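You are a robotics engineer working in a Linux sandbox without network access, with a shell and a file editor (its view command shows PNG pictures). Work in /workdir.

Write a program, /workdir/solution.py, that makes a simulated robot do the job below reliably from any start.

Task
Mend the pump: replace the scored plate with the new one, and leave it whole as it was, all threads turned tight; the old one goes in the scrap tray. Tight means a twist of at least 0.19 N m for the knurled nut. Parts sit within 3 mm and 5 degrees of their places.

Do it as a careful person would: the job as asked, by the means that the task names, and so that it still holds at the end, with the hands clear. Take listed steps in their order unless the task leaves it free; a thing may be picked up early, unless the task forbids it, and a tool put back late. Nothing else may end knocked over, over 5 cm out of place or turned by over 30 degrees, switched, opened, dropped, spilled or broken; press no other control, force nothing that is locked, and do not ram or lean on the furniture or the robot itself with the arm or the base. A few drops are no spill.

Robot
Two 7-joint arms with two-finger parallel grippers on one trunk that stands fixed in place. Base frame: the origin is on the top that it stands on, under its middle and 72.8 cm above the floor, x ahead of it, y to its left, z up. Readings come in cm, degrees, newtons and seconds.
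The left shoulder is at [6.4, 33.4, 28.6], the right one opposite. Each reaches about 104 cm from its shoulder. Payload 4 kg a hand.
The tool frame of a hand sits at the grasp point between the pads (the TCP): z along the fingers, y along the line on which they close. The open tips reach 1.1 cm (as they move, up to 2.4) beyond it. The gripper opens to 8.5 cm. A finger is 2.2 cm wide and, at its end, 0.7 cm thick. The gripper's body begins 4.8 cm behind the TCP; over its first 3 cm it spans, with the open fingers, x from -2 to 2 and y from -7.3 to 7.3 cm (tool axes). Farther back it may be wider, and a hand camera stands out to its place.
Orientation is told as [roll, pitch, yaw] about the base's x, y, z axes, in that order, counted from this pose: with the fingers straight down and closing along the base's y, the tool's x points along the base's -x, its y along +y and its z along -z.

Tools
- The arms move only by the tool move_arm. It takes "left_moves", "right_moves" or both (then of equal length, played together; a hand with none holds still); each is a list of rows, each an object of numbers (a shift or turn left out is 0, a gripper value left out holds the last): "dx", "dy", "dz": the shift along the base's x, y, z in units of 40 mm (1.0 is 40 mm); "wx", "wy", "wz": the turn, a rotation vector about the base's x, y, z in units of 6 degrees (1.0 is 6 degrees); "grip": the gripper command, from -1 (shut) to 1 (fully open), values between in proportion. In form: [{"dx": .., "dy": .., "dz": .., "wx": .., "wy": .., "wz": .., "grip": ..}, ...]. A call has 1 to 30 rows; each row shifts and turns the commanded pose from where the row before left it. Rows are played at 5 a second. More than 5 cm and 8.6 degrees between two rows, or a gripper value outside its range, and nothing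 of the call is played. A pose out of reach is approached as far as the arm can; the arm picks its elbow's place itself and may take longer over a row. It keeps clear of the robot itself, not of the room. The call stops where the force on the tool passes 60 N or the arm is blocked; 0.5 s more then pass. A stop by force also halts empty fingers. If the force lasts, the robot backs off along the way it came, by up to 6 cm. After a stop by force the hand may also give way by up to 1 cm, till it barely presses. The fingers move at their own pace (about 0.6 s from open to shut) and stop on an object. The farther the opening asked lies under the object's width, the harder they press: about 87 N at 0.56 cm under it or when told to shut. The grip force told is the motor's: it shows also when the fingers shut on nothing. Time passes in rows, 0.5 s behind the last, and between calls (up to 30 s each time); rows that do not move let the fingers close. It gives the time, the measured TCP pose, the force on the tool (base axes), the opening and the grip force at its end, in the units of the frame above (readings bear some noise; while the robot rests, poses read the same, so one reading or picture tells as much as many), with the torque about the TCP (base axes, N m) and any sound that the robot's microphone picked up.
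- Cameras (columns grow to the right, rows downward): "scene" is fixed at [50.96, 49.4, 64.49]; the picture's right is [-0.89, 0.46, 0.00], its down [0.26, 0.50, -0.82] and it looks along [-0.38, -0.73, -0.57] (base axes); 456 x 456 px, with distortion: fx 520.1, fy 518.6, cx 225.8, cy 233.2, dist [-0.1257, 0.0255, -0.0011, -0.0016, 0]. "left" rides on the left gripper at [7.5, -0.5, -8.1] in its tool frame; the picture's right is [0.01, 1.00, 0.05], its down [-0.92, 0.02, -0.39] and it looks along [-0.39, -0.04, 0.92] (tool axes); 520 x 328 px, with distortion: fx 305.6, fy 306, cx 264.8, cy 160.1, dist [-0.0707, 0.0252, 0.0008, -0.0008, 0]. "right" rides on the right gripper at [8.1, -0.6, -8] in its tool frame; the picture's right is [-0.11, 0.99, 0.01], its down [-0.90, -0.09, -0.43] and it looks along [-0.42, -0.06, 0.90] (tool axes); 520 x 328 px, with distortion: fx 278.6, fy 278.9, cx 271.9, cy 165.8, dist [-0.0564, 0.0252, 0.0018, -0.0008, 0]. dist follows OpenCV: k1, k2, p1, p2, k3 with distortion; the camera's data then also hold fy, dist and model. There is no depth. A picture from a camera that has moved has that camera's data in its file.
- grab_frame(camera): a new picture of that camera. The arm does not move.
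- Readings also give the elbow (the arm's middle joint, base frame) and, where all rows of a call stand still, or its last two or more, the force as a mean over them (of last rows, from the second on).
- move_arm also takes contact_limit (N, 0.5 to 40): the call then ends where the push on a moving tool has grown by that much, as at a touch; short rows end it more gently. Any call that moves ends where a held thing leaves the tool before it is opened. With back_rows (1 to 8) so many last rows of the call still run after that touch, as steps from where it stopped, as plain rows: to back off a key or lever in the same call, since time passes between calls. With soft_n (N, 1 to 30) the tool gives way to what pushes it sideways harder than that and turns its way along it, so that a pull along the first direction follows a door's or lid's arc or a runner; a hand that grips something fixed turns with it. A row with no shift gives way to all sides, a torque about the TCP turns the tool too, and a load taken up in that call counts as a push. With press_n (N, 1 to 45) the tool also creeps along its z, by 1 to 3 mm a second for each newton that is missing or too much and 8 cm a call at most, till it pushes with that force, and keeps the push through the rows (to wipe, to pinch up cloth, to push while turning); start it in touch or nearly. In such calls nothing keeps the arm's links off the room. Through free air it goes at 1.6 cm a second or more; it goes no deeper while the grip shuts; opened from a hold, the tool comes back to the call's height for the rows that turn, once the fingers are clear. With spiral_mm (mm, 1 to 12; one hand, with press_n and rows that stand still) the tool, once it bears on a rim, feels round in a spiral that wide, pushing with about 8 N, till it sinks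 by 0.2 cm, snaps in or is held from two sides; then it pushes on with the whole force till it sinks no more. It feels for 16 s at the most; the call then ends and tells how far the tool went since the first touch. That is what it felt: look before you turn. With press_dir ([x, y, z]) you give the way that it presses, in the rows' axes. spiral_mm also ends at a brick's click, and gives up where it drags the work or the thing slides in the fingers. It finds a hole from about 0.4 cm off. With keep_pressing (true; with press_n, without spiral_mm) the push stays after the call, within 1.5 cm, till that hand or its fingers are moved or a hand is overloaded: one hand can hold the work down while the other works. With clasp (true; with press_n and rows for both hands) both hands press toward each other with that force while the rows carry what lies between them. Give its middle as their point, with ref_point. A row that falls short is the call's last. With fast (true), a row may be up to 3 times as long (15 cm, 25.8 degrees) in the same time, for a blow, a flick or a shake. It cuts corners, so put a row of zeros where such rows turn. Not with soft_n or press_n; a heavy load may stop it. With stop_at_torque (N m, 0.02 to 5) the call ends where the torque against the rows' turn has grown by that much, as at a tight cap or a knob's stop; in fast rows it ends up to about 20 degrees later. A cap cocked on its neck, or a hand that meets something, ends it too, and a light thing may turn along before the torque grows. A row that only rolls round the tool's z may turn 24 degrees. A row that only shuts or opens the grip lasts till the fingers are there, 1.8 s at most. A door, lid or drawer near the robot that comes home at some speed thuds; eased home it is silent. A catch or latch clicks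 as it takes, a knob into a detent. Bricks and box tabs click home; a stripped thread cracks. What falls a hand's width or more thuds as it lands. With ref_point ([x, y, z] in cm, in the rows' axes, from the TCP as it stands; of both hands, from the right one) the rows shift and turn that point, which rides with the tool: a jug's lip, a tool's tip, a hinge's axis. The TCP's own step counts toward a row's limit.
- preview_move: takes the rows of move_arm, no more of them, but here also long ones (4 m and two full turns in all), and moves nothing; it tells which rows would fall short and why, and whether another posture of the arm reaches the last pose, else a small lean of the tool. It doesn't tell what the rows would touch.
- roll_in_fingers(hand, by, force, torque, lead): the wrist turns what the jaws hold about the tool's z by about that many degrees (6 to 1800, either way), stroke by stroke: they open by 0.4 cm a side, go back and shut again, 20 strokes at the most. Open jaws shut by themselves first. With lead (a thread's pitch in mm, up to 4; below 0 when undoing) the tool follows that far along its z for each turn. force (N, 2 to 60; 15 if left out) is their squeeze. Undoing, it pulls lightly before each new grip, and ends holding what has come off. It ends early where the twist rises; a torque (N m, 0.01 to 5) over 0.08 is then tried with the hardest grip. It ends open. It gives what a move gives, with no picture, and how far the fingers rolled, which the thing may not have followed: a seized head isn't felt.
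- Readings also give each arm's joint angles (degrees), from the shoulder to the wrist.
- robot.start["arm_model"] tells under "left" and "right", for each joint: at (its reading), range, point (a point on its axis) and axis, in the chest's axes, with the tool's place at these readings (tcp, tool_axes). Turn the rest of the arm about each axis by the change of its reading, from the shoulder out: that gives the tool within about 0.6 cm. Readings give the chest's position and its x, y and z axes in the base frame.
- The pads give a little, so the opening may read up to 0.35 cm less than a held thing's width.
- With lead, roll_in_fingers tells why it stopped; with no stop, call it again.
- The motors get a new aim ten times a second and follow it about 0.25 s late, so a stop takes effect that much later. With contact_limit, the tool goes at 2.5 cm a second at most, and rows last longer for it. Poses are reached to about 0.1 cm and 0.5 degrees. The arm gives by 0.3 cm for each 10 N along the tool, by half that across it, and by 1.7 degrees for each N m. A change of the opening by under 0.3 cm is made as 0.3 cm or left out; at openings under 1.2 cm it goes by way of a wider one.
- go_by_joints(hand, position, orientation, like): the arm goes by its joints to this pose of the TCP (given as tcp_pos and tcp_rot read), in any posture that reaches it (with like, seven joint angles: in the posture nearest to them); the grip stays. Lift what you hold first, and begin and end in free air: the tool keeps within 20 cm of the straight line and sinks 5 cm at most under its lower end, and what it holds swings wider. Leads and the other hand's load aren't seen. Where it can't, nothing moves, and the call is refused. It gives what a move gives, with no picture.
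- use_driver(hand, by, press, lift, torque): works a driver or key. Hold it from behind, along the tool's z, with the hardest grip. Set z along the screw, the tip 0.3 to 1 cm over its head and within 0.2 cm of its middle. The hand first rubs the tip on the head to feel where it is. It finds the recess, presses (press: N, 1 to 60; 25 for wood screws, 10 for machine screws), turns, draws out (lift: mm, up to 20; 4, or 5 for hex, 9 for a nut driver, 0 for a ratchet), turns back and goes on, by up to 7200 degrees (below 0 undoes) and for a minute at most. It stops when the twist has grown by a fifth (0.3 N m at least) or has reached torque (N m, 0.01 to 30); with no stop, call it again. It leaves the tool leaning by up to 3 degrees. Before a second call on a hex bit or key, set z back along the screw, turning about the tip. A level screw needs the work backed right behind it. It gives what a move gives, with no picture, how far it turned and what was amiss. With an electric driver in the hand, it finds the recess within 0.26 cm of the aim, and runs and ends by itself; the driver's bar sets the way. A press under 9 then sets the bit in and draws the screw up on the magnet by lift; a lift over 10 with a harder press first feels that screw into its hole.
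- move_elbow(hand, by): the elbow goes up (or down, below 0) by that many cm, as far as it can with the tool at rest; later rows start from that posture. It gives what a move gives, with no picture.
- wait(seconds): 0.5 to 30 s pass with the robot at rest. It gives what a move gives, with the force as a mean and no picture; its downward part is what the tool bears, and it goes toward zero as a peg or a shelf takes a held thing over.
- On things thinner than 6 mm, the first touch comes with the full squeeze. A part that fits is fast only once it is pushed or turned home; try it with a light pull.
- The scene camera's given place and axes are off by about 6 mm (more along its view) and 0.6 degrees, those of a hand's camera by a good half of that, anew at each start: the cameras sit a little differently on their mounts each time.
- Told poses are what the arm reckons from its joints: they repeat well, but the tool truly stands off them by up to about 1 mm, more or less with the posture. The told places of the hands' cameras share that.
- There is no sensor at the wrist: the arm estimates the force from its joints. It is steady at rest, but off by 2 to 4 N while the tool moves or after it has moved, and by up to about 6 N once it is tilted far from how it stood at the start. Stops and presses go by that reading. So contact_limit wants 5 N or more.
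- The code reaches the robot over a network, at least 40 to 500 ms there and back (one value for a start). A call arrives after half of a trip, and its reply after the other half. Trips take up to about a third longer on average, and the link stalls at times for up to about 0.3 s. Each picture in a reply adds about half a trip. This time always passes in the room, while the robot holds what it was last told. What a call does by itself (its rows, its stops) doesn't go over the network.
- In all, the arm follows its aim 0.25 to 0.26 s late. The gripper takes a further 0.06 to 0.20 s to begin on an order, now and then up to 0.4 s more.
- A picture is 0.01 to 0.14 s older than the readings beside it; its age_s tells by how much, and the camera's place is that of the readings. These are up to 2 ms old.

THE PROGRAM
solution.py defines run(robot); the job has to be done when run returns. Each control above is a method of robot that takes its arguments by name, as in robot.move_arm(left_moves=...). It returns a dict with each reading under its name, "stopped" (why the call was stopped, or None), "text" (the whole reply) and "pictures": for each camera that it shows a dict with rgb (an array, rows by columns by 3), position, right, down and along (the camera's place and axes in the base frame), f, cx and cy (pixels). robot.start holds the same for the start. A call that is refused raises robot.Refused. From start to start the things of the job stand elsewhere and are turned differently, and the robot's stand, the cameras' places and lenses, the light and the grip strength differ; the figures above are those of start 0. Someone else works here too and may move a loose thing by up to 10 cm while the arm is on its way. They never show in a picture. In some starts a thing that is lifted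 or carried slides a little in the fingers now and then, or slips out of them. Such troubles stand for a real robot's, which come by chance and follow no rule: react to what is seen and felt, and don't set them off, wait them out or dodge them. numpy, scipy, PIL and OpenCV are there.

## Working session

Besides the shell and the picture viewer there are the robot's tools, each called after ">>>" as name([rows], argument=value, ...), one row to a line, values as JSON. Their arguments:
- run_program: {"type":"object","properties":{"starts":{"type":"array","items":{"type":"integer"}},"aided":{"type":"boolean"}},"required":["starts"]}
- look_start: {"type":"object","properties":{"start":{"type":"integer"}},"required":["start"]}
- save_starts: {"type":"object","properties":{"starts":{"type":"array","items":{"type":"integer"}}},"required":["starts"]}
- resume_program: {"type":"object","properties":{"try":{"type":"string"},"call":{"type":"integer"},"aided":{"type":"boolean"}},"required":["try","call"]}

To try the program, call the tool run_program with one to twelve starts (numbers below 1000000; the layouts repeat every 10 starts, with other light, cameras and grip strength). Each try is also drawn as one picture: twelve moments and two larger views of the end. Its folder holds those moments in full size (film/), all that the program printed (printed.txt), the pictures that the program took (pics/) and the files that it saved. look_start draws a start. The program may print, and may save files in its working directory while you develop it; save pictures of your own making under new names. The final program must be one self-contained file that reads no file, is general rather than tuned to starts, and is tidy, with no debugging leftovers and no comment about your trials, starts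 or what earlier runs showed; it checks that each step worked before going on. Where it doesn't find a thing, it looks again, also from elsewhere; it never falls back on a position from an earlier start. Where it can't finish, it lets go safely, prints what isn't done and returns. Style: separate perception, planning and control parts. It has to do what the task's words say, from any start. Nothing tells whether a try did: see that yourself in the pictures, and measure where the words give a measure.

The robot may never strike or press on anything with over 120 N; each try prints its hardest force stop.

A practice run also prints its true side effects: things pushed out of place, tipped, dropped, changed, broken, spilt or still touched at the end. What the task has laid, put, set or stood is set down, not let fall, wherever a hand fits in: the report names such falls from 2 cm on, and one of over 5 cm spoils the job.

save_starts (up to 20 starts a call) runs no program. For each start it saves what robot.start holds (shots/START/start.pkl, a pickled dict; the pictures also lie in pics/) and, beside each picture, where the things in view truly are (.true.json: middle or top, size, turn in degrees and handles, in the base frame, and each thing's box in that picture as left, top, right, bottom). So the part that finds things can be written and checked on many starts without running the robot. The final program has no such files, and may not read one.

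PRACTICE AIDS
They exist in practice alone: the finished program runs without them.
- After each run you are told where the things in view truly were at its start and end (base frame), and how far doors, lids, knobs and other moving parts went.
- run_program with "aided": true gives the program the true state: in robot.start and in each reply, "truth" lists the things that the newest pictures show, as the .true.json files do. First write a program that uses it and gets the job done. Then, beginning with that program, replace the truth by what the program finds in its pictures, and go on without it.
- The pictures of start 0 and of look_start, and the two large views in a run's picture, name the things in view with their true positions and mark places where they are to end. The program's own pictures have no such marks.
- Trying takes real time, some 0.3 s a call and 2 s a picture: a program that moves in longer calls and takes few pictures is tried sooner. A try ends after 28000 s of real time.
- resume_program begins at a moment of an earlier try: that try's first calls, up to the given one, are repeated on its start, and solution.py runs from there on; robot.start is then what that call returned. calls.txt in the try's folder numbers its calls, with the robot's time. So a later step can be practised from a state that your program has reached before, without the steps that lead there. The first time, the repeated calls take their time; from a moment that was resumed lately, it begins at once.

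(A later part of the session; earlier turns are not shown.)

```bash
cd /workdir && cat src/p5_control.py
```

```text
# ======================================================================================
# Control
# ======================================================================================

class Mishap(Exception):
    """A step did not work, and may be tried anew."""


class Missing(Mishap):
    """A search of the whole bench was in vain."""


class OutOfReach(Mishap):
    """The arm has no way to a pose, and stays in free air."""


READY, FOLDED = (9.5, 71.6, 98.9), (-8.0, 40.0, 60.0)  # the bends of shoulder, elbow and wrist
STILL = {"dx": 0.0}
TIGHT = 0.19  # N m
# The camera's side, its distance, and how far beside the pump it is aimed.
CALIBRATION_LOOKS = [(-135, 21, 2), (-90, 33, -11), (-45, 21, -4), (45, 21, 4), (90, 33, 11), (135, 21, -2)]


def rows_through(poses):
    steps = [np.r_[(end - start)[:3, 3] / 4, rotation_between(start, end) / 6] for start, end in zip(poses, poses[1:])]
    return [dict(zip(("dx", "dy", "dz", "wx", "wy", "wz"), step.tolist())) for step in steps]


def paced(way, pace, turn_pace=8.0, most=None):
    """Poses along the way, one for each row. Downward it goes slowly enough for a stop by force to be gentle."""
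    legs = list(zip(way, way[1:]))
    times = np.cumsum([0] + [max(*np.divide(difference(start, end), (pace, turn_pace)), (start - end)[2, 3] / 1.2, 1e-6)
                             for start, end in legs])
    count = min(int(np.ceil(times[-1])), most or np.inf)
    marks = np.interp(np.linspace(0, times[-1], count + 1), times, np.arange(len(way)))
    return [between(*legs[int(mark)], [mark % 1])[0] for mark in marks[:-1]] + [way[-1]]


class Arm:
    """One arm with its gripper and its camera."""

    def __init__(self, robot, hand):
        self.robot, self.hand = robot, hand
        self.read(robot.start)
        self.mount = inverse(self.pose) @ View(robot.start["pictures"][hand]).pose
        self.azimuth = bearing(self.pose[:2, 3] - COLUMNS[hand])  # a direction in which it is known to have room
        self.sense = np.sign(robot.start["arm_model"][hand]["axis"][0][2])
        self.white, self.correction, self.level = None, np.eye(4), None
        self.loaded, self.pressed = False, 0.0

    def read(self, reply):
        position, angles, self.opening, self.squeeze, force, moment, self.joints = (
            reply[f"{self.hand}_{name}"]
            for name in ("tcp_pos", "tcp_rot", "grip_width", "gripper_force", "ft_force", "moment", "joint angles"))
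        self.pose = frame(Rotation.from_euler("xyz", angles, degrees=True).as_matrix() * [-1, 1, -1], position)
        self.push, self.twist = force[2], moment[2]

    def look(self):
        picture = self.robot.grab_frame(camera=self.hand)["pictures"][self.hand]
        return View(picture, self.white, self.correction, self.pose, self.opening)

    def wait(self, seconds):
        self.read(self.robot.wait(seconds=seconds))

    def stand(self, bends):
        """Go by the joints into a posture high above the bench. The robot doesn't always find the way at once."""
        pitches = np.cumsum(bends)
        up, out = np.array([UPPER_ARM, FOREARM, WRIST_TO_TCP]) @ direction(pitches)
        pose = (shift(*COLUMNS[self.hand], SHOULDER_LEVEL) @ turn(z=self.azimuth) @ shift(out, 0, up)
                @ turn(y=pitches[2] - 180) @ FINGERS_DOWN)
        for twist in (0, 10, -10, 25, -25):
            angles = Rotation.from_matrix((pose @ turn(z=-twist))[:3, :3] * [-1, 1, -1]).as_euler("xyz", degrees=True)
            like = np.array([self.sense * self.azimuth, bends[0], 0, bends[1], 0, bends[2], self.sense * twist])
            with contextlib.suppress(self.robot.Refused):
                return self.read(self.robot.go_by_joints(hand=self.hand, position=pose[:3, 3].tolist(),
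                                                         orientation=angles.tolist(), like=like.tolist()))
        raise Mishap(f"the {self.hand} arm finds no way to its posture")

    def play(self, rows, **options):
        """Play rows. Tells whether they ran to their end."""
        for first in range(0, len(rows), 30):
            reply = self.robot.move_arm(**{f"{self.hand}_moves": rows[first:first + 30]}, **options)
            self.read(reply)
            if self.loaded and (self.squeeze < 3 or "left the tool" in (reply["stopped"] or "")):
                self.loaded = False
                raise Mishap("a part slipped out of the fingers")
            if reply["stopped"]:
                self.pressed = 0.0
                return False
        return True

    def grip(self, opening):
        """Move the fingers, and stop pressing. Tells by how much the twist on the tool fell as they moved."""
        before = self.twist
        self.play([{"grip": float(2 * opening / FULLY_OPEN - 1)}, STILL])
        fall = before - self.twist
        if self.pressed:
            self.aim_lower(-self.pressed)
        return fall

    def can_follow(self, way):
        rows = rows_through(paced(way, 3.0, most=30))
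        return "fall short" not in self.robot.preview_move(**{f"{self.hand}_moves": rows})["text"]

    def follow(self, way, pace, turn_pace=8.0, **options):
        return self.play(rows_through(paced(way, pace, turn_pace)) + [STILL], **options)

    def go(self, target, pace=1.2, within=0.06):
        """Go straight to a pose, and make up for what is missed."""
        for _ in range(3):
            distance, angle = difference(self.pose, target)
            if distance < within and angle < 7 * within:
                return
            if not self.follow([self.pose, target], pace):
                raise Mishap("the arm was stopped")
        if difference(self.pose, target)[0] > within + 0.3:
            raise Mishap("the arm fell short")

    def feel_to(self, target, pace=0.3):
        """Go straight to a pose, or till something is in the way. Tells how far off it stays."""
        while True:
            before = self.pose
            arrived = self.follow([self.pose, target], pace, contact_limit=9)
            if arrived or difference(before, target)[0] - difference(self.pose, target)[0] < 0.12:
                return difference(self.pose, target)[0]

    def ease_to(self, target, slack, spin):
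        """Slide a held part along its pins to a pose, wriggling it where it catches. Tells whether it got there."""
        for width in (0.1, 0.13, 0.2, 0.28, 0.2):
            if self.feel_to(target, 0.4) < slack + width:
                return True
            phases = np.arange(0, 721, 45)
            swell = np.sin(np.radians(phases / 4)) ** 2
            x, y = 1.3 * width * swell * direction(phases).T
            pivot = shift(*self.pose[:3, 3])
            wriggle = (shift(x, y, np.clip((target - self.pose)[2, 3], -0.25, 0.15)) @ pivot
                       @ turn(z=spin * width * swell * np.sin(np.radians(1.5 * phases))) @ inverse(pivot) @ self.pose)
            self.play(rows_through([self.pose, *wriggle]))
        return False

    def roll(self, angle, turn_pace=8.4, **options):
        """Turn the tool about its own axis, anticlockwise from above. Tells whether it went all the way."""
        return self.follow(self.pose @ turn(z=-np.linspace(0, angle, 4)), 1.0, turn_pace, **options)

    def press(self, force):
        """Bear down with about this force, unless what is under the tool gives way."""
        height, wanted = self.pose[2, 3], self.push + force
        while wanted - self.push > 4 and self.pressed < force / 17 and self.pose[2, 3] > height - 0.15:
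            self.aim_lower(min((wanted - self.push) / 25, 0.7))
            if not self.pressed:
                raise Mishap("the arm was stopped")

    def aim_lower(self, depth):
        """Aim the tool lower than it can go. The arm gives like a spring, and splays outward unless aimed inward."""
        self.pressed += depth
        inward = unit(COLUMNS[self.hand] - self.pose[:2, 3])
        self.play(rows_through([np.eye(4), shift(*0.28 * depth * inward, -depth)]))

    def lift_elbow(self):
        """Rolling the tool swings the elbow out to the side; bring it back up if it is far out."""
        if abs(self.joints[2]) > 25:
            self.read(self.robot.move_elbow(hand=self.hand, by=15))


class Mover:
    """Moves one hand at a time about the bench, and looks at things with it."""

    def __init__(self, robot):
        self.robot = robot
        self.arms = {hand: Arm(robot, hand) for hand in COLUMNS}
        self.arm = None  # the one in use; the other is folded out of its way
        self.held, self.grasp = None, None
        self.scene = Scene()
        self.planner = Planner(self.scene)
        self.overviews = []
        self.pump_seen_by = None  # the arm that has seen the pump since it was last touched

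    @property
    def load(self):
        return apply(inverse(self.grasp), self.held.shape.hull) if self.held else NO_LOAD

    def unfold(self, hand):
        """Bring an arm into its working posture, and the other out of its way. This also rights a wrist that is bent over."""
        if self.arm is not self.arms[hand] or (self.arm.joints[5] < 0 and not self.held):
            if self.arm:
                self.withdraw()
                self.arm.stand(FOLDED)
            self.arm = self.arms[hand]
            self.arm.stand(READY)

    def use(self, hand):
        self.unfold(hand)
        if self.arm.level is None:
            self.calibrate()
        self.scene.level = self.arm.level

    def withdraw(self):
        place = COLUMNS[self.arm.hand] + 38 * direction(self.arm.azimuth)
        self.travel(shift(*place, 42) @ turn(z=self.arm.azimuth) @ FINGERS_DOWN)

    def above(self, tool, opening=None):
        return Terrain(self.scene).above(tool, opening or self.arm.opening, self.load, wary=False)

    @contextlib.contextmanager
    def trying(self, tool):
        """If something goes wrong at this pose of the tool, the planner is to shun it."""
        try:
            yield
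        except Mishap:
            self.planner.refused.append((self.arm.hand, tool))
            raise

    def travel(self, goal, within=0.3):
        """Go to a pose in free air."""
        arm = self.arm
        way = Terrain(self.scene).route(arm.hand, arm.pose, goal, arm.opening, self.load)
        arm.lift_elbow()
        with self.trying(goal):
            if way is None or not arm.can_follow(way):
                raise OutOfReach("the arm has no way to where it is needed")
            if not arm.follow(way, 2.0 if self.held else 3.0):
                raise Mishap("the arm was stopped")
            arm.go(goal, within=within)

    def look(self):
        for view in self.overviews:
            view.forget()
        if self.held:
            self.held.pose = self.arm.pose @ inverse(self.grasp)
        return self.arm.look()

    def look_at(self, target, distance, facing=None):
        arm = self.arm
        for _ in range(5):
            cost, tool = self.planner.viewpoint(arm.hand, arm.pose, arm.mount, self.load, target, distance, facing)
            if not np.isfinite(cost):
                break
            with contextlib.suppress(OutOfReach):
                self.travel(tool)
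                if not self.held and arm.opening < FULLY_OPEN - 0.5:
                    arm.grip(FULLY_OPEN)
                return self.look()
        raise OutOfReach("the arm can't get a look")

    def hand_to_see(self, target):
        def cost(arm):
            look = self.planner.viewpoint(arm.hand, arm.pose, arm.mount, NO_LOAD, target, 25)[0]
            return look + self.planner.CHANGE_OF_HANDS * (arm is not self.arm)
        return (self.arm if self.held else min(self.arms.values(), key=cost)).hand

    def survey(self):
        """Look all round from high up, with each hand in turn, and map the bench."""
        for arm in self.arms.values():
            arm.go(shift(z=max(38 - arm.pose[2, 3], 0)) @ arm.pose, 3.0, 1.0)
            arm.stand(READY)
            arm.stand(FOLDED)
        views = [View(self.robot.grab_frame(camera="scene")["pictures"]["scene"])]
        views[0].white = white_of(views)
        for arm in self.arms.values():
            arm.stand(READY)
            for angle in (-135, 90, 90, 90):
                arm.roll(angle)
                views.append(arm.look())
            arm.roll(-135)
            arm.stand(FOLDED)
            arm.white = white_of(views[-4:])
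            for view in views[-4:]:
                view.white = arm.white
        self.arm, self.overviews = None, views
        self.scene.map_bench(views, [])

    def feel_bench(self):
        """The bench's height as the hand in use reckons it."""
        arm = self.arm
        tool = self.planner.bare_spot(arm.hand, arm.pose)
        arm.grip(3.0)
        self.travel(shift(z=2.5) @ tool)
        if arm.feel_to(shift(z=-2.5) @ tool) < 0.3:
            raise Mishap("the bench wasn't felt")
        level = arm.pose[2, 3] - fingertip(arm.opening)
        arm.go(shift(z=3) @ arm.pose, within=0.3)
        return level

    def calibrate(self):
        """Find how the camera of the hand in use sits, by looks all round the pump; at first, the pump's size too."""
        arm, scene = self.arm, self.scene
        first = all(other.level is None for other in self.arms.values())
        scene.level = self.feel_bench()
        scene.move_pump(scene.on_bench(scene.pump.pose))
        views = []
        for side, distance, aside in CALIBRATION_LOOKS:
            facing = bearing(scene.pump.centre[:2] - COLUMNS[arm.hand]) + side
            views.append(self.look_at(scene.pump.centre + at_height(aside * direction(facing + 90), 0), distance, facing))
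        self.overviews += views
        sightings = scene.pump_sightings(views)
        if len(sightings) >= 4:
            arm.correction, pose, size = calibrate(sightings, scene.assembly, scene.on_bench(sightings[0][1]), 0.04 * first)
            scene.resize(size)
            scene.stand_pump(pose)
        elif first:
            scene.forget_pump()
            raise Mishap("the pump wasn't seen from enough sides")
        arm.level, self.pump_seen_by = scene.level, None

    def check_pump(self, view):
        self.pump_seen_by = self.arm if self.scene.spot_pump(view) else None
        if not self.pump_seen_by:
            raise Mishap("the pump isn't where it was")

    def look_at_pump(self):
        """Make sure of the pump's pose, from other sides if need be."""
        scene = self.scene
        facings = [None, *heading(scene.pump.pose) + np.array([0, 90, 180, 270])]
        if not any(scene.spot_pump(self.look_at(scene.pump.centre, 28, facing)) for facing in facings):
            raise Mishap("the pump isn't to be seen")
        self.pump_seen_by = self.arm

    def find_pump(self):
        scene = self.scene
        hints = scene.sightings(scene.assembly, self.overviews, scene.level, np.arange(0, 360, 10))[:4]
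        for pose in hints + [shift(*place, scene.level) for place in scene.bench.stations([25, 0])]:
            target = pose[:3, 3] + 4 * UP
            self.unfold(self.hand_to_see(target))
< truncated lines 324-432 >
...))
        if self.held:
            if not any(arm.ease_to(pose, 0.4, self.held.wriggle) for pose in (target, away @ target)):
                raise Mishap(f"the {self.held.name} doesn't come free")
            return
        try:
            arm.go(target, within=0.3)
        except Mishap:
            arm.go(away @ target, within=0.5)

    def see(self, part, within=np.inf):
        """Look at a part from here, where it should not be farther off than given."""
        view, before = self.look(), part.pose
        if difference(part.pose, self.scene.seat_of(part))[0] < 3:
            self.check_pump(view)
        if not self.scene.spot(part, view):
            part.state = "lost"
            raise Mishap(f"the {part.name} isn't where it was")
        if length(apply(part.pose, part.shape.hull) - apply(before, part.shape.hull)).max() > within:
            raise Mishap(f"the {part.name} has moved")

    def close_on(self, part, grasp, hardest=False):
        """Bring the fingers down round a part, guided by sight, and close them."""
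        arm = self.arm
        tool, width = part.pose @ grasp, part.width_in(grasp)
        opening = Terrain(self.scene, [part]).opening_at(tool, width)
        hover = shift(z=max(self.above(tool, opening)[2, 3] - tool[2, 3], 3.5))
        self.travel(hover @ tool)
        arm.grip(opening)
        for within, lift in ((2.0, hover), (0.6, np.eye(4))):
            before = part.pose
            with self.trying(tool):
                self.see(part, within)
                tool = carried_along(part, before, tool)
                arm.go(lift @ tool)
                if lift is hover and arm.feel_to(tool, 0.5) > 0.3:
                    raise Mishap(f"the fingers didn't get round the {part.name}")
        if length(part.centre - self.scene.pump.centre) < 9:
            self.pump_seen_by = None
        with self.trying(tool):
            arm.grip(0 if hardest else max(width - 0.5, 0))
            if arm.squeeze < 5 or abs(arm.opening - width) > 0.45:
                raise Mishap(f"the fingers didn't close on the {part.name}")

    def take_up(self, part):
        self.held, self.grasp, part.state = part, inverse(part.pose) @ self.arm.pose, "held"
        self.arm.loaded, part.fell = True, False

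    def check_hold(self, view):
        if not self.scene.spot_held(self.held, view, self.arm.pose):
            raise Mishap(f"the {self.held.name} isn't to be seen in the fingers")
        self.grasp = inverse(self.held.pose) @ self.arm.pose

    def pick(self, part, move):
        self.use(move.hand)
        if move.place == "seat" and self.pump_seen_by is not self.arm:
            self.look_at_pump()
        if part.is_nut and part.state == "seated":
            self.unscrew(part)
        else:
            self.close_on(part, move.grasp)
            self.scene.note_spin(part)
            self.take_up(part)
        self.rise()
        self.check_hold(self.look())

    def put(self, part, move):
        (self.insert if move.place == "seat" else self.set_down)(part, move)
        self.let_go(part)
        self.rise(3.5)
        self.see(part)

    def set_down(self, part, move):
        """Lower the held part till it touches the bench or the tray's floor."""
        arm, wary = self.arm, shift(z=(TRAY_HEIGHT + 1) * (move.place == "tray"))
        self.travel(self.above(wary @ move.goal @ self.grasp))
        self.check_hold(self.look())
        tool = move.goal @ self.grasp
        arm.go(self.above(wary @ tool), within=0.2)
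        if arm.feel_to(shift(z=-0.12) @ tool) > 0.6:
            if move.place == "tray":
                self.rise(3)
                self.find_tray()
            else:
                self.scene.note_obstacle(part, move.goal)
            raise Mishap(f"something is in the way of the {part.name}")

    def insert(self, part, move):
        """Lower the held part into its seat; a nut, onto the start of its thread."""
        arm, scene = self.arm, self.scene

        def hover():
            self.travel(self.above(part.twin_near(scene.seat_of(part), move.goal) @ self.grasp))
            return self.look()

        if self.pump_seen_by is not arm and not part.is_round:
            self.look_at_pump()
        view = hover()
        self.check_hold(view)
        if part.is_round:
            self.check_pump(view)
        elif not scene.shows_pump(view):  # a plate may hide all of it
            if not scene.shows_pump(self.look_at(scene.pump.centre, 28)):
                self.look_at_pump()
            self.check_hold(hover())
        tool = part.twin_near(scene.seat_of(part), part.pose) @ self.grasp
        entry = shift(z=part.design.entry * part.scale - part.seat[2, 3] + 0.3) @ tool
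        arm.go(shift(z=arm.pose[2, 3] - tool[2, 3]) @ tool, within=0.2)
        self.pump_seen_by = None
        if arm.feel_to(entry, 0.5) < 0.3:
            arm.go(entry)
            end, slack = (0.4, 0.45) if part.is_nut else (-0.08, 0.12)
            if arm.ease_to(shift(z=end) @ tool, slack, part.wriggle):
                return
        raise Mishap(f"the {part.name} doesn't go into its seat")

    def let_go(self, part):
        arm = self.arm
        part.pose, part.state = arm.pose @ inverse(self.grasp), "loose"
        self.held, arm.loaded = None, False
        arm.grip(Terrain(self.scene, [part]).opening_at(arm.pose, part.width_in(self.grasp)))

    def shove(self, part):
        """Shove a part that the fingers can't get round."""
        move = self.planner.shove(part, self.arm.hand)
        if not np.isfinite(move.cost):
            part.state = "lost"
            raise Mishap(f"no hand can get at the {part.name}")
        self.use(move.hand)
        arm, tool = self.arm, part.pose @ move.grasp
        self.travel(self.above(shift(z=3.5) @ tool, 4.0))
        arm.grip(4.0)
        self.see(part, 0.7)
        self.planner.refused.append((arm.hand, tool))
        arm.grip(NEARLY_SHUT)
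        arm.feel_to(shift(z=-1) @ tool)
        arm.press(7)
        offset = (move.goal @ move.grasp - tool)[:2, 3]
        part.pose, part.state, self.pump_seen_by = move.goal, "lost", None
        arm.follow([arm.pose, shift(*offset) @ arm.pose], 0.4, contact_limit=18)
        arm.grip(NEARLY_SHUT)
        self.rise(6)

    def retrieve(self, part):
        """Find a lost part; it may just have fallen into its seat."""
        if self.scene.is_in_seat(part):
            self.use(self.hand_to_see(part.centre))
            guess, view = replace(part), self.look_at(part.centre, 22)
            self.check_pump(view)
            if self.scene.spot(guess, view) and guess.state == "seated":
                return self.scene.place(part, guess.pose)
        self.find(part)

    def bring(self, part, place):
        """Bring a part to its seat, into the tray or onto the bench. If it fell where it is to stay, set it down anew."""
        for _ in range(14):
            if part.state == "lost":
                self.retrieve(part)
            there = self.scene.is_at(part, place)
            if there and (not part.fell or part.is_nut or place == "bench"):
                return
            move = self.planner.move(part, place, self.arm.hand, self.grasp if self.held else None)
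            if np.isfinite(move.cost):
                (self.put if self.held else self.pick)(part, move)
            elif there:
                return
            elif part.state == "loose":
                self.shove(part)
            else:
                raise Mishap(f"no hand can move the {part.name}")
        raise Mishap(f"the {part.name} doesn't stay where it is put")

    def slide_pump(self, goal):
        """Slide the closed pump over the bench, as far toward the goal as a hand can, unless it stands near it."""
        scene = self.scene
        terrain = Terrain(scene, [scene.pump, *scene.parts_that_are("seated")])
        for pose in between(scene.pump.pose, scene.on_bench(goal), [1, 0.85, 0.7]):
            distance, angle = difference(scene.pump.pose, pose)
            if distance < 1.2 and angle < 8:
                return
            move = self.planner.slide(terrain, pose, self.arm.hand)
            if np.isfinite(move.cost):
                break
        else:
            raise Mishap("no hand can slide the pump")
        self.use(move.hand)
        arm, cover = self.arm, scene.parts["cover"]
        self.close_on(cover, move.grasp)
        arm.go(scene.on_bench(pose) @ inverse(scene.pump.pose) @ arm.pose, 0.5, 0.3)
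        scene.move_pump(scene.on_bench(pose))
        arm.grip(cover.width + 1.2)
        self.rise()
        self.check_pump(self.look())
        if difference(scene.pump.pose, pose)[0] > 1.2:
            raise Mishap("the pump didn't slide along")

    def grip_nut(self, nut, way, hardest):
        """Grip a nut at the start of a stroke, anticlockwise (1) or clockwise (-1). Gives the stroke's angle."""
        arm = self.arm
        tools = self.planner.strokes(Terrain(self.scene, [nut]), arm.hand, nut, nut.pose)[::way]
        if len(tools) < 8:
            raise Mishap(f"there is no room to turn the {nut.name}")
        if difference(arm.pose, tools[0])[0] > 1:
            self.close_on(nut, inverse(nut.pose) @ tools[0], hardest)
        else:
            arm.grip(nut.width + 0.9)
            if abs(arm.joints[2]) > 58:
                arm.roll(twist_of(arm.hand, tools[len(tools) // 2]) - twist_of(arm.hand, arm.pose))
                arm.lift_elbow()
            arm.roll(twist_of(arm.hand, tools[0]) - twist_of(arm.hand, arm.pose))
            before = nut.pose
            self.see(nut, 1.0)
            arm.go(carried_along(nut, before, tools[0]))
            arm.grip(0 if hardest else nut.width - 0.45)
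        return 6.0 * (len(tools) - 1)

    def turn_nut(self, nut, angle, step=360):
        """Turn the gripped nut, with a look after each step. Tells whether the pump stayed behind, as it should."""
        count = int(np.ceil(abs(angle) / step))
        for _ in range(count):
            before = self.scene.pump.pose
            if abs(angle) < 20:
                self.arm.roll(angle, 4)
            else:
                self.arm.roll(angle / count, stop_at_torque=0.5 if angle < 0 else 1.0)
            self.see(nut)
            if np.sign(angle) * heading(self.scene.pump.pose @ inverse(before)) > 3 + 0.015 * abs(angle) / count:
                return False
        return True

    def hold_harder(self):
        self.hold_down = min(self.hold_down + 13, 36)

    def loosen(self, nut):
        """Start a nut turning. At the very top of its thread it may be caught, till it is turned in a little."""
        if self.scene.rise_of(nut) > 0.45:
            self.grip_nut(nut, -1, False)
            self.arm.press(6)
            self.turn_nut(nut, -60, 30)
            return
        for _ in range(4):
            self.grip_nut(nut, 1, True)
            self.arm.press(self.hold_down)
            if self.turn_nut(nut, 15) and self.turn_nut(nut, 15):
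                return
            self.hold_harder()
        raise Mishap(f"the {nut.name} doesn't turn")

    def unscrew(self, nut):
        """Undo a nut till it rises no more and is seen to come off its stud, and keep hold of it."""
        self.loosen(nut)
        highest, idle = -np.inf, 0
        for count in range(60):
            stroke = self.grip_nut(nut, 1, False)
            if self.scene.rise_of(nut) > highest + 0.06:
                highest, idle = self.scene.rise_of(nut), 0
            if not self.turn_nut(nut, stroke, 360 if count else 30):
                raise Mishap(f"the pump turns with the {nut.name}")
            idle += stroke
            if idle > 560:
                if self.comes_off(nut):
                    return
                idle = 0
        raise Mishap(f"the {nut.name} doesn't come off")

    def comes_off(self, nut):
        """Lift the gripped nut a little. If the pump comes along, let it down again."""
        arm, low = self.arm, self.arm.pose
        self.take_up(nut)
        arm.follow([low, shift(z=0.9) @ low], 0.3)
        if self.scene.pump_stands_flat(self.look()):
            return True
        arm.go(low, 0.3)
        self.let_go(nut)
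        self.see(nut)
        return False

    def screw_down(self, nut):
        """Run a nut down its stud till it is about a turn from its seat. If it binds, take it off again."""
        self.bring(nut, "seat")
        for count in range(60):
            free = 360 * (self.scene.rise_of(nut) - 0.1) / THREAD_PITCH
            if free < 60:
                return
            stroke = self.grip_nut(nut, -1, False)
            self.arm.press(6)
            if not self.turn_nut(nut, -min(stroke, free), 360 if count else 40):
                if self.scene.rise_of(nut) < 0.25:
                    return
                self.unscrew(nut)
                break
        raise Mishap(f"the {nut.name} doesn't run down its stud")

    def strain(self, nut):
        """Turn a nut in by short steps, for a stroke at most, till it resists. Gives the twist that it then bears.

        The wrist's reading drifts as the arm moves, so the twist is measured by its fall as the fingers let go.
        """
        arm = self.arm
        stroke = self.grip_nut(nut, -1, True)
        lowest, readings = arm.pose[2, 3] - 0.3, []
        arm.press(self.hold_down)
        for _ in range(int(stroke // 10)):
            if not self.turn_nut(nut, -10):
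                self.hold_harder()
                break
            readings.append(arm.twist)
            if arm.pose[2, 3] < lowest or surely_over(readings, TIGHT, 0.35):
                break
        on_cover = arm.pose[2, 3] < lowest - 0.15
        return arm.grip(nut.width + 0.9) * (not on_cover)

    def tighten(self, nut):
        """Turn a nut, with the pump pressed onto the bench, till it is measured to be tight."""
        self.screw_down(nut)
        twists, before = self.twists.setdefault(nut, []), self.scene.pump.pose
        for count in itertools.count():
            if surely_over(twists, TIGHT, 0.22):
                break
            if count == 8 or difference(self.scene.pump.pose, before)[1] > 22:
                raise Mishap(f"the {nut.name} doesn't get tight")
            twists.append(self.strain(nut))
        self.rise(3.5)
        self.see(nut)
        if self.scene.rise_of(nut) > 0.15:
            raise Mishap(f"the {nut.name} stays high on its stud")


def surely_over(readings, value, doubt):
    """Whether the last few readings lie over the value by more than their doubt, which is less for more of them."""
    return any(np.mean(readings[-count:]) > value + doubt / np.sqrt(count) for count in range(1, len(readings) + 1))


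def carried_along(part, before, tool):
    """The tool's pose at a part that has moved from a pose; a round part's spin doesn't matter."""
    pose = part.pose
    if part.is_round:
        pose = pose @ turn(z=heading(inverse(pose) @ before))
    return pose @ inverse(before) @ tool
```

```bash
cd /workdir && cat src/p6_job.py; cat dev/ed.py; cat dev/shim.py
```

```text
# ======================================================================================
# The job
# ======================================================================================

STRIP_ORDER = ["coupling", "first nut", "second nut", "cover", "seal plate", "idler gear", "drive gear", "gear case"]


class Repair(Fitter):
    """The steps of the repair."""

    def __init__(self, robot):
        super().__init__(robot)
        self.home = self.station = None

    def find_things(self):
        scene = self.scene
        if scene.pump.pose is None:
            self.find_pump()
        self.use(self.planner.station().hand or self.arm.hand)
        self.home = scene.pump.pose
        self.find_tray()
        new_plate = scene.parts["new plate"]
        self.find(new_plate)
        new_plate.pose = new_plate.twin_near(new_plate.pose, scene.pump.pose)
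        scene.map_bench(self.overviews, scene.things([new_plate]))

    def set_up(self):
        """Stand the pump where one hand can work on it, and keep room on the bench for its parts."""
        self.station = self.planner.station()
        if not np.isfinite(self.station.cost):
            self.station = Move(0, self.arm.hand, goal=self.home)
        self.take_station()
        self.reserve_room(self.station.hand)

    def reserve_room(self, hand):
        """The parts that can roll get the best places, unless that leaves no room for a plate."""
        places = {"scored plate": "tray", "new plate": "seat"}
        errands = [(part, places.get(name, "bench")) for name, part in self.scene.parts.items()]
        if not self.planner.reserve(sorted(errands, key=lambda errand: not errand[0].is_round), hand):
            self.planner.reserve([errand for errand in errands if not errand[0].is_round], hand)

    def take_station(self):
        self.slide_pump(self.station.goal)
        self.use(self.station.hand)

    def take_off(self, part):
        if part.is_nut and not self.held:
            self.take_station()
        self.bring(part, "bench")
        self.planner.reserved.pop(part, None)

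    def scrap(self, part):
        if not self.held or self.scene.tray.pose is None:
            self.find_tray()
        self.bring(part, "tray")
        self.find_tray()
        if not self.scene.is_at(part, "tray"):
            raise Mishap(f"the {part.name} isn't in the tray")

    def fit(self, part):
        self.planner.reserved.clear()
        self.bring(part, "seat")
        if part.is_nut:
            self.take_station()
            self.tighten(part)

    def steps(self):
        parts = self.scene.parts
        return [
            ("look round", self.survey),
            ("find the pump, the scrap tray and the new plate", self.find_things),
            ("make room for the work", self.set_up),
            *[(f"take off the {name}", self.take_off, parts[name]) for name in STRIP_ORDER],
            ("put the scored plate in the scrap tray", self.scrap, parts["scored plate"]),
            *[(f"fit the {name}", self.fit, parts[name]) for name in ["new plate", *reversed(STRIP_ORDER)]],
            ("stand the pump where it stood", lambda: self.slide_pump(self.home)),
            ("draw the hand back", self.withdraw),
        ]

    def give_up(self):
        """Set down what is held, on the bench or else right here, and draw the hand back."""
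        with contextlib.suppress(Mishap, self.robot.Refused):
            self.recover()
            if self.held:
                self.attempt(self.bring, self.held, "bench")
        with contextlib.suppress(Mishap, self.robot.Refused):
            if self.held:
                self.arm.feel_to(shift(z=-self.arm.pose[2, 3]) @ self.arm.pose)
                self.let_go(self.held)
        with contextlib.suppress(Mishap, self.robot.Refused):
            if self.arm:
                self.attempt(self.withdraw)


def run(robot):
    repair = Repair(robot)
    steps = repair.steps()
    for done, (_, *step) in enumerate(steps):
        try:
            repair.attempt(*step)
        except (Mishap, robot.Refused) as trouble:
            repair.give_up()
            print(f"Stopped, as {trouble}. Not done: " + "; ".join(words for words, *_ in steps[done:]) + ".")
            return
    print("The pump is mended.")
import glob
def sub(old,new,count=1):
    hits=[f for f in sorted(glob.glob('/workdir/src/p*.py')) if old in open(f).read()]
    n=sum(open(f).read().count(old) for f in hits)
    assert n==count or (count==0 and n), (n,old[:90])
    for f in hits:
        s=open(f).read(); open(f,'w').write(s.replace(old,new))
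def fun(name,new,cls=None):
    """replace a whole def (with its decorators kept) by new text; empty text deletes it"""
    import ast
    for f in sorted(glob.glob('/workdir/src/p*.py')):
        s=open(f).read(); t=ast.parse(s)
        for top in t.body:
            nodes=[top] if cls is None else top.body if isinstance(top,ast.ClassDef) and top.name==cls else []
            for n in nodes:
                if isinstance(n,(ast.FunctionDef,ast.ClassDef)) and n.name==name:
                    L=s.split('\n'); a,b=n.lineno-1,n.end_lineno
                    if not new:
                        a-=len(n.decorator_list)
                        while L[a-1]=='': a-=1
                    L[a:b]=new.strip('\n').split('\n') if new else []; open(f,'w').write('\n'.join(L)); return
    raise KeyError(name)
"""dev harness: wraps the program with logging"""
import sys, os, time, json, pickle, traceback, importlib.util, functools
import numpy as np, cv2
np.set_printoptions(precision=2,suppress=True,linewidth=200)
NAMES={'cover':'pump cover','coupling':'shaft coupling','first nut':'knurled nut','second nut':'knurled nut','pump':'pump base'}
def load():
    src=open('/workdir/dev/main.py').read(); open('prog.py','w').write(src)
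    spec=importlib.util.spec_from_file_location('main','prog.py'); M=importlib.util.module_from_spec(spec); sys.modules['main']=M; spec.loader.exec_module(M); return M
class Stop(BaseException): pass
class R:
    """logging robot"""
    def __init__(s,robot): s.r=robot; s.start=robot.start; s.Refused=robot.Refused; s.t=robot.start.get('time',0); s.n=0; s.truth=[]; s.f=None; s.t0=time.time()
    fuse=None; arm=None
    def burn(s,kw):
        '''practice only: open the fingers part way through a carry'''
        if not s.arm.loaded: s.fuse=None; return
        rows=kw[s.arm.hand+'_moves']
        for k,r in enumerate(rows):
            s.fuse-=4*np.linalg.norm([r.get(a,0) for a in ('dx','dy','dz')])
            if s.fuse<0 and 'contact_limit' not in kw:
                kw[s.arm.hand+'_moves']=rows[:min(k,26)]+[dict(r,grip=min(1,2*(s.arm.opening+1.2)/8.5-1)),{'dx':0},{'dx':0},{'dx':0}]; s.fuse=None; s.spent=True; print('INJECTED DROP'); return
    def __getattr__(s,name):
        if name.startswith('__'): raise AttributeError(name)
        def call(**kw):
            s.n+=1
            if name=='move_arm' and s.fuse is not None: s.burn(kw)
            try: r=getattr(s.r,name)(**kw)
            except s.Refused as e: print('      REFUSED',name,str(kw)[:200],e); raise
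            s.t=r.get('time',s.t)
            if name=='grab_frame':
                s.f=sorted((a for a in os.listdir('pics') if a.endswith('png')),key=lambda a:int(a.split('_')[0]))[-1]; s.truth=r.get('truth') or []
                if s.truth: json.dump(s.truth,open('pics/'+s.f[:-4]+'.true.json','w'))
            elif name=='preview_move':
                if 'fall short' in r['text']: print('      PREVIEW',r['text'][:400])
            else:
                h=kw.get('hand') or ('left' if 'left_moves' in kw else 'right' if 'right_moves' in kw else getattr(s,'_h','left')); h=h if isinstance(h,str) else 'left'; s._h=h
                rows=kw.get(h+'_moves',[]); o={k:v for k,v in kw.items() if not k.endswith('moves') and k not in('hand','position','orientation','like')}
                x=[k for k in r if 'reach' in k]
                print(f"      #{s.n} {s.t:.1f} {h[0]} {name if not rows else len(rows)} {o or ''}",np.array(r[h+'_tcp_pos']),np.array(r[h+'_tcp_rot']),'F',np.array(r[h+'_ft_force']).round(),'Mz',r[h+'_moment'][2],'w',r[h+'_grip_width'],r[h+'_gripper_force'],'q',np.round(r[h+'_joint angles']).astype(int),('STOP '+r['stopped'][:60]) if r['stopped'] else '',('HEARD '+str(r['heard'])) if r.get('heard') else '',x or '')
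            r.pop('truth',None)
            return r
        return call
def P(M,p): return f"({p[0,3]:.2f},{p[1,3]:.2f},{p[2,3]:.2f} h{M.heading(p):.1f} t{M.tilt(p):.1f})" if p is not None else 'None'
def instrument(M,rb,dump=True):
    def err(th):
        ts=[t for t in rb.truth if t['name']==NAMES.get(th.name,th.name) and 'centre' in t]
        if not ts or th.pose is None: return ''
        t=min(ts,key=lambda t:np.linalg.norm(t['centre']-th.centre)); per=getattr(getattr(th,'design',None),'period',360)
        return f"ERR {th.centre-t['centre']} yaw {(M.heading(th.pose)-t['yaw']+per/2)%per-per/2:.1f} truetilt {t.get('tilt')}"
    def wrap(cls,name,after=None,before=None):
        f=getattr(cls,name)
        @functools.wraps(f)
        def g(*a,**k):
            if before: before(*a,**k)
            t=time.process_time(); r=f(*a,**k)
            if after: after(r,time.process_time()-t,*a,**k)
            return r
        setattr(cls,name,g)
    sup=[]
    wrap(M,'fit',after=lambda r,t,*a,**k:sup.append(r.support))
    def S():
        o=f"{sup[0]:.2f}/{max(sup):.2f}/{sup[-1]:.2f}x{len(sup)}" if sup else '-'; sup.clear(); return o
    def nm(a): return a.name if hasattr(a,'name') else f"Move({a.cost:.0f},{a.hand},{a.place},{P(M,a.goal)})" if isinstance(a,M.Move) else P(M,a) if getattr(a,'shape',0)==(4,4) else '' if isinstance(a,M.View) else getattr(a,'__name__',None) or str(np.round(a,2) if isinstance(a,(float,np.ndarray)) else a)
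    def keep(sc,v,th):
        with open('seen.pkl','ab') as f: pickle.dump((rb.f,th.name,th.pose,sc.scale,[(t.name,t.pose,getattr(t,'state','')) for t in sc.things()+sc.parts_that_are('held')]),f)
    for n in ('spot','spot_held'):
        wrap(M.Scene,n,before=lambda *a,**k:sup.clear(),after=lambda r,t,sc,part,v,*a,n=n,**k:(print('   ',rb.f,n,part.name,r,S(),part.state,P(M,part.pose),f"rise {sc.rise_of(part):.2f}" if part.state=='seated' else '',err(part),f"{t:.1f}s"),keep(sc,v,part)))
    for n in ('spot_pump','shows_pump','pump_stands_flat'):
        wrap(M.Scene,n,before=lambda *a,**k:sup.clear(),after=lambda r,t,sc,v,n=n:(print('   ',rb.f,n,r,S(),P(M,sc.pump.pose),err(sc.pump),f"{t:.1f}s"),keep(sc,v,sc.pump)))
    def located(r,t,sc,part,views,near,radius):
        print('   ',rb.f,'locate',part.name,len(views),radius,*[f"| {m.support:.2f} {P(M,m.pose)} {err(M.replace(part,pose=m.pose)) if k<2 else ''}" for k,m in enumerate(r[:3])],f"{t:.0f}s"); keep(sc,None,part)
    wrap(M.Scene,'locate',after=located)
    wrap(M.Scene,'match_pump',after=lambda r,t,sc,*a:print('   ',rb.f,'match_pump',f"{r.support:.2f}",P(M,r.pose),f"{t:.1f}s"))
    wrap(M.Scene,'spot_tray',after=lambda r,t,sc,*a:print('   ',rb.f,'tray',r,P(M,sc.tray.pose),r and sc.tray.shape.corners.max(0)*2,[x for x in rb.truth if 'tray' in x['name']]))
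    wrap(M.Scene,'sightings',after=lambda r,t,*a:print('    sightings',[P(M,p) for p in r],f"{t:.1f}s"))
    wrap(M,'calibrate',after=lambda r,t,*a:print('    calib',r[0][:3,3],M.rotation_between(np.eye(4),r[0]),P(M,r[1]),r[2]))
    for n in ('move','station','shove'):
        if n!='slide': wrap(M.Planner,n,after=lambda r,t,pl,*a,n=n,**k:print('    plan',n,*[nm(x) for x in a[:2]],nm(r),f"{t:.1f}s"))
    def look(r,t,arm):
        pickle.dump((arm.white,arm.correction,arm.pose,arm.opening),open('pics/'+rb.f[:-4]+'.pk','wb'))
    wrap(M.Arm,'look',after=look)
    for cls,ns in ((M.Mover,'calibrate find find_pump find_tray look_at look_at_pump'),(M.Fitter,'pick put insert close_on slide_pump unscrew screw_down tighten comes_off shove set_down loosen recover')):
        for n in ns.split():
            if hasattr(cls,n): wrap(cls,n,before=lambda s,*a,n=n,**k:print(' ',n,*[nm(x) for x in a]))
    def lit(s,part):
        if rb.drops and not rb.spent and rb.rng.random()<rb.drops: rb.fuse=rb.rng.uniform(4,26); rb.arm=s.arm
    wrap(M.Fitter,'take_up',before=lit)
    def step(s,f,*a):
        rb.spent=False
        if dump: save(s,rb,f'state_{rb.n}.pkl')
        print(f"STEP #{rb.n} t={rb.t:.0f} real={time.time()-rb.t0:.0f},{__import__('resource').getrusage(0).ru_maxrss>>10}MB",nm(f),*[nm(x) for x in a])
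        if rb.until and rb.until in ' '.join([nm(f),*[nm(x) for x in a]]): raise Stop()
    wrap(M.Fitter,'attempt',before=step)
    def mis(s,msg):
        Exception.__init__(s,msg); print(f'MISHAP #{rb.n}',msg); rb.mishaps+=1
        if rb.mishaps>rb.most: raise Stop()
    M.Mishap.__init__=mis
    M.View.__getstate__=lambda v:{k:x for k,x in v.__dict__.items() if k in('picture','white','told_pose','pose','clear')}
    M.Shape.__reduce__=lambda s:(M.Shape,(s.prisms,))
    M.Design.__reduce__=lambda d:(design,([k for k,v in M.DESIGNS.items() if v is d][0],))
def design(k): return sys.modules['main'].DESIGNS[k]
import gzip
class Pk(pickle.Pickler):
    def persistent_id(s,o): return 'robot' if isinstance(o,R) else None
def save(rep,rb,f):
    ov=rep.overviews
    if rep.station is not None: rep.overviews=[]
    with gzip.open(f,'wb',1) as o: Pk(o).dump(rep)
    rep.overviews=ov
def restore(f,rb=None):
    class U(pickle.Unpickler):
        def persistent_load(s,i): return rb
    return U(gzip.open(f,'rb')).load()
def run(robot,until=None,most=12,resume=None,first=None,drops=0,steps=None):
    out=sys.stdout; sys.stdout=open('log.txt','w',buffering=1)
    M=load(); rb=R(robot); rb.until=until; rb.mishaps=0; rb.most=most; rb.drops=drops; rb.rng=np.random.default_rng(); instrument(M,rb)
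    try:
        if steps:
            old=M.Repair.steps; M.Repair.steps=lambda s:steps(s,old(s))
        if resume:
            rep=restore(resume,rb); rb.n=int(resume.split('_')[-1][:-4]); M.Repair.__init__=lambda s,r:s.__dict__.update(rep.__dict__)
            all_steps=M.Repair.steps
            M.Repair.steps=lambda s:(lambda L:L[[first in w[0] for w in L].index(True):])(all_steps(s))
        M.run(rb)
    except Stop: print('STOPPED BY HARNESS')
    except Exception: traceback.print_exc(file=sys.stdout)
    print(f'END t={rb.t:.0f} real={time.time()-rb.t0:.0f}'); sys.stdout=out
```

```bash
cd /workdir && sed -n 318,436p src/p5_control.py
```

```text
    def find_pump(self):
        scene = self.scene
        hints = scene.sightings(scene.assembly, self.overviews, scene.level, np.arange(0, 360, 10))[:4]
        for pose in hints + [shift(*place, scene.level) for place in scene.bench.stations([25, 0])]:
            target = pose[:3, 3] + 4 * UP
            self.unfold(self.hand_to_see(target))
            view = self.look_at(target, 30)
            scene.stand_pump(scene.on_bench(pose))
            match = scene.match_pump(view, 14, np.arange(0, 360, 8), FREE)
            if match.support > SURE and tilt(match.pose) < 8 and abs(match.pose[2, 3]) < 5:
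                scene.stand_pump(scene.on_bench(match.pose))
                scene.map_bench(self.overviews + [view], scene.things())
                return
            scene.forget_pump()
        raise Mishap("the pump isn't to be seen")

    def find_tray(self):
        """Look for the tray where it was or seems to be, from several sides; else all over the bench."""
        scene = self.scene
        hinted = scene.tray.pose is not None or scene.spot_tray(self.overviews)
        for place in [scene.tray.centre[:2]] if hinted else scene.bench.stations(scene.pump.centre):
            target, views = np.append(place, scene.level + TRAY_HEIGHT), []
            self.use(self.hand_to_see(target))
            for facing in (None, 0, 120, 240) if hinted else (None,):
                views.append(self.look_at(target, 32, facing))
                views[-1].clear = views[-1].sight_past(scene.parts_that_are("held"))
                if scene.spot_tray(views):
                    self.overviews += views
                    return
        scene.tray.pose = None
        raise Mishap("the scrap tray isn't to be seen")

    def find(self, part):
        """Look for a part: where it was last or seems to be, and then all over the bench."""
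        scene, dismissed = self.scene, []
        if part.pose is None:
            hints = scene.sightings(part.shape, self.overviews, scene.level + 1, np.arange(0, 180, 10))[:4]
        else:
            hints = [part.pose]
        targets = [pose[:3, 3] for pose in hints or [scene.pump.pose]]
        for target in targets + list(at_height(scene.bench.stations(targets[0] + 5), scene.level)):
            views, matches = self.seek(part, target, 30, 22)
            for match in distinct(dismissed + matches, 2)[len(dismissed):][:3]:
                dismissed.append(match)
                if part.is_round or match.support < BEYOND_DOUBT:
                    match = best_of(self.seek(part, replace(part, pose=match.pose).centre, 21, 1.5)[1])
                if match.support > (SEEN if part.is_round else SURE):
                    scene.place(part, match.pose)
                    scene.spot_neighbours(part, views)
                    self.overviews += views
                    return
        raise Missing(f"the {part.name} isn't to be seen on the bench")

    def seek(self, part, target, distance, radius):
        """Looks from all round a target, and the matches of a part in them. For a plate, one clear look will do."""
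        views, matches = [], []
        self.use(self.hand_to_see(target))
        outward = bearing(target[:2] - COLUMNS[self.arm.hand])
        for facings in ([None], outward + np.array([-115, 0, 115])):
            for facing in facings:
                with contextlib.suppress(OutOfReach):
                    views.append(self.look_at(target, distance, facing))
            if len(views) > part.is_round:
                matches = self.scene.locate(part, views, target, radius)
            if best_of(matches).support > BEYOND_DOUBT:
                break
        return views, matches


class Fitter(Mover):
    """Handles the pump's parts."""
    ATTEMPTS = 16

    def __init__(self, robot):
        super().__init__(robot)
        self.hold_down = 10  # the force on a nut that keeps the pump from turning on the bench
        self.twists = {}  # those measured on each nut

    def attempt(self, step, *arguments):
        """Do a step, anew after each mishap. Raises the last mishap if it never works."""
        failures = 0
        self.planner.refused.clear()
        while True:
            try:
                if failures:
                    self.recover()
                return step(*arguments)
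            except (Mishap, self.robot.Refused) as trouble:
                failures += self.ATTEMPTS // 2 if isinstance(trouble, Missing) else 1
                if failures >= self.ATTEMPTS:
                    raise

    def recover(self):
        """Take note of a dropped part, bring the hand up into free air, and see whether the pump was moved."""
        arm, part = self.arm, self.held
        if not arm:
            return
        if part and not arm.loaded:
            self.scene.drop(part, arm.pose @ inverse(self.grasp))
            self.held = self.pump_seen_by = None
            arm.wait(2.0)
        if not self.held and (part or arm.squeeze > 3 or arm.pressed):
            arm.grip(min(arm.opening + 1.2, FULLY_OPEN))
        self.rise()
        if arm.level is not None and not self.pump_seen_by:
            with contextlib.suppress(Mishap):
                self.look_at_pump()

    def rise(self, least=0.0):
        """Lift the hand and its load clear of the things; where the other arm bars that, a little away from it."""
        arm = self.arm
        target = self.above(shift(z=least) @ arm.pose)
        if difference(arm.pose, target)[0] < 0.3:
            return
        away = shift(*unit(arm.pose[:2, 3] + COLUMNS[arm.hand] - sum(COLUMNS.values())))
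        if self.held:
            if not any(arm.ease_to(pose, 0.4, self.held.wriggle) for pose in (target, away @ target)):
                raise Mishap(f"the {self.held.name} doesn't come free")
            return
```

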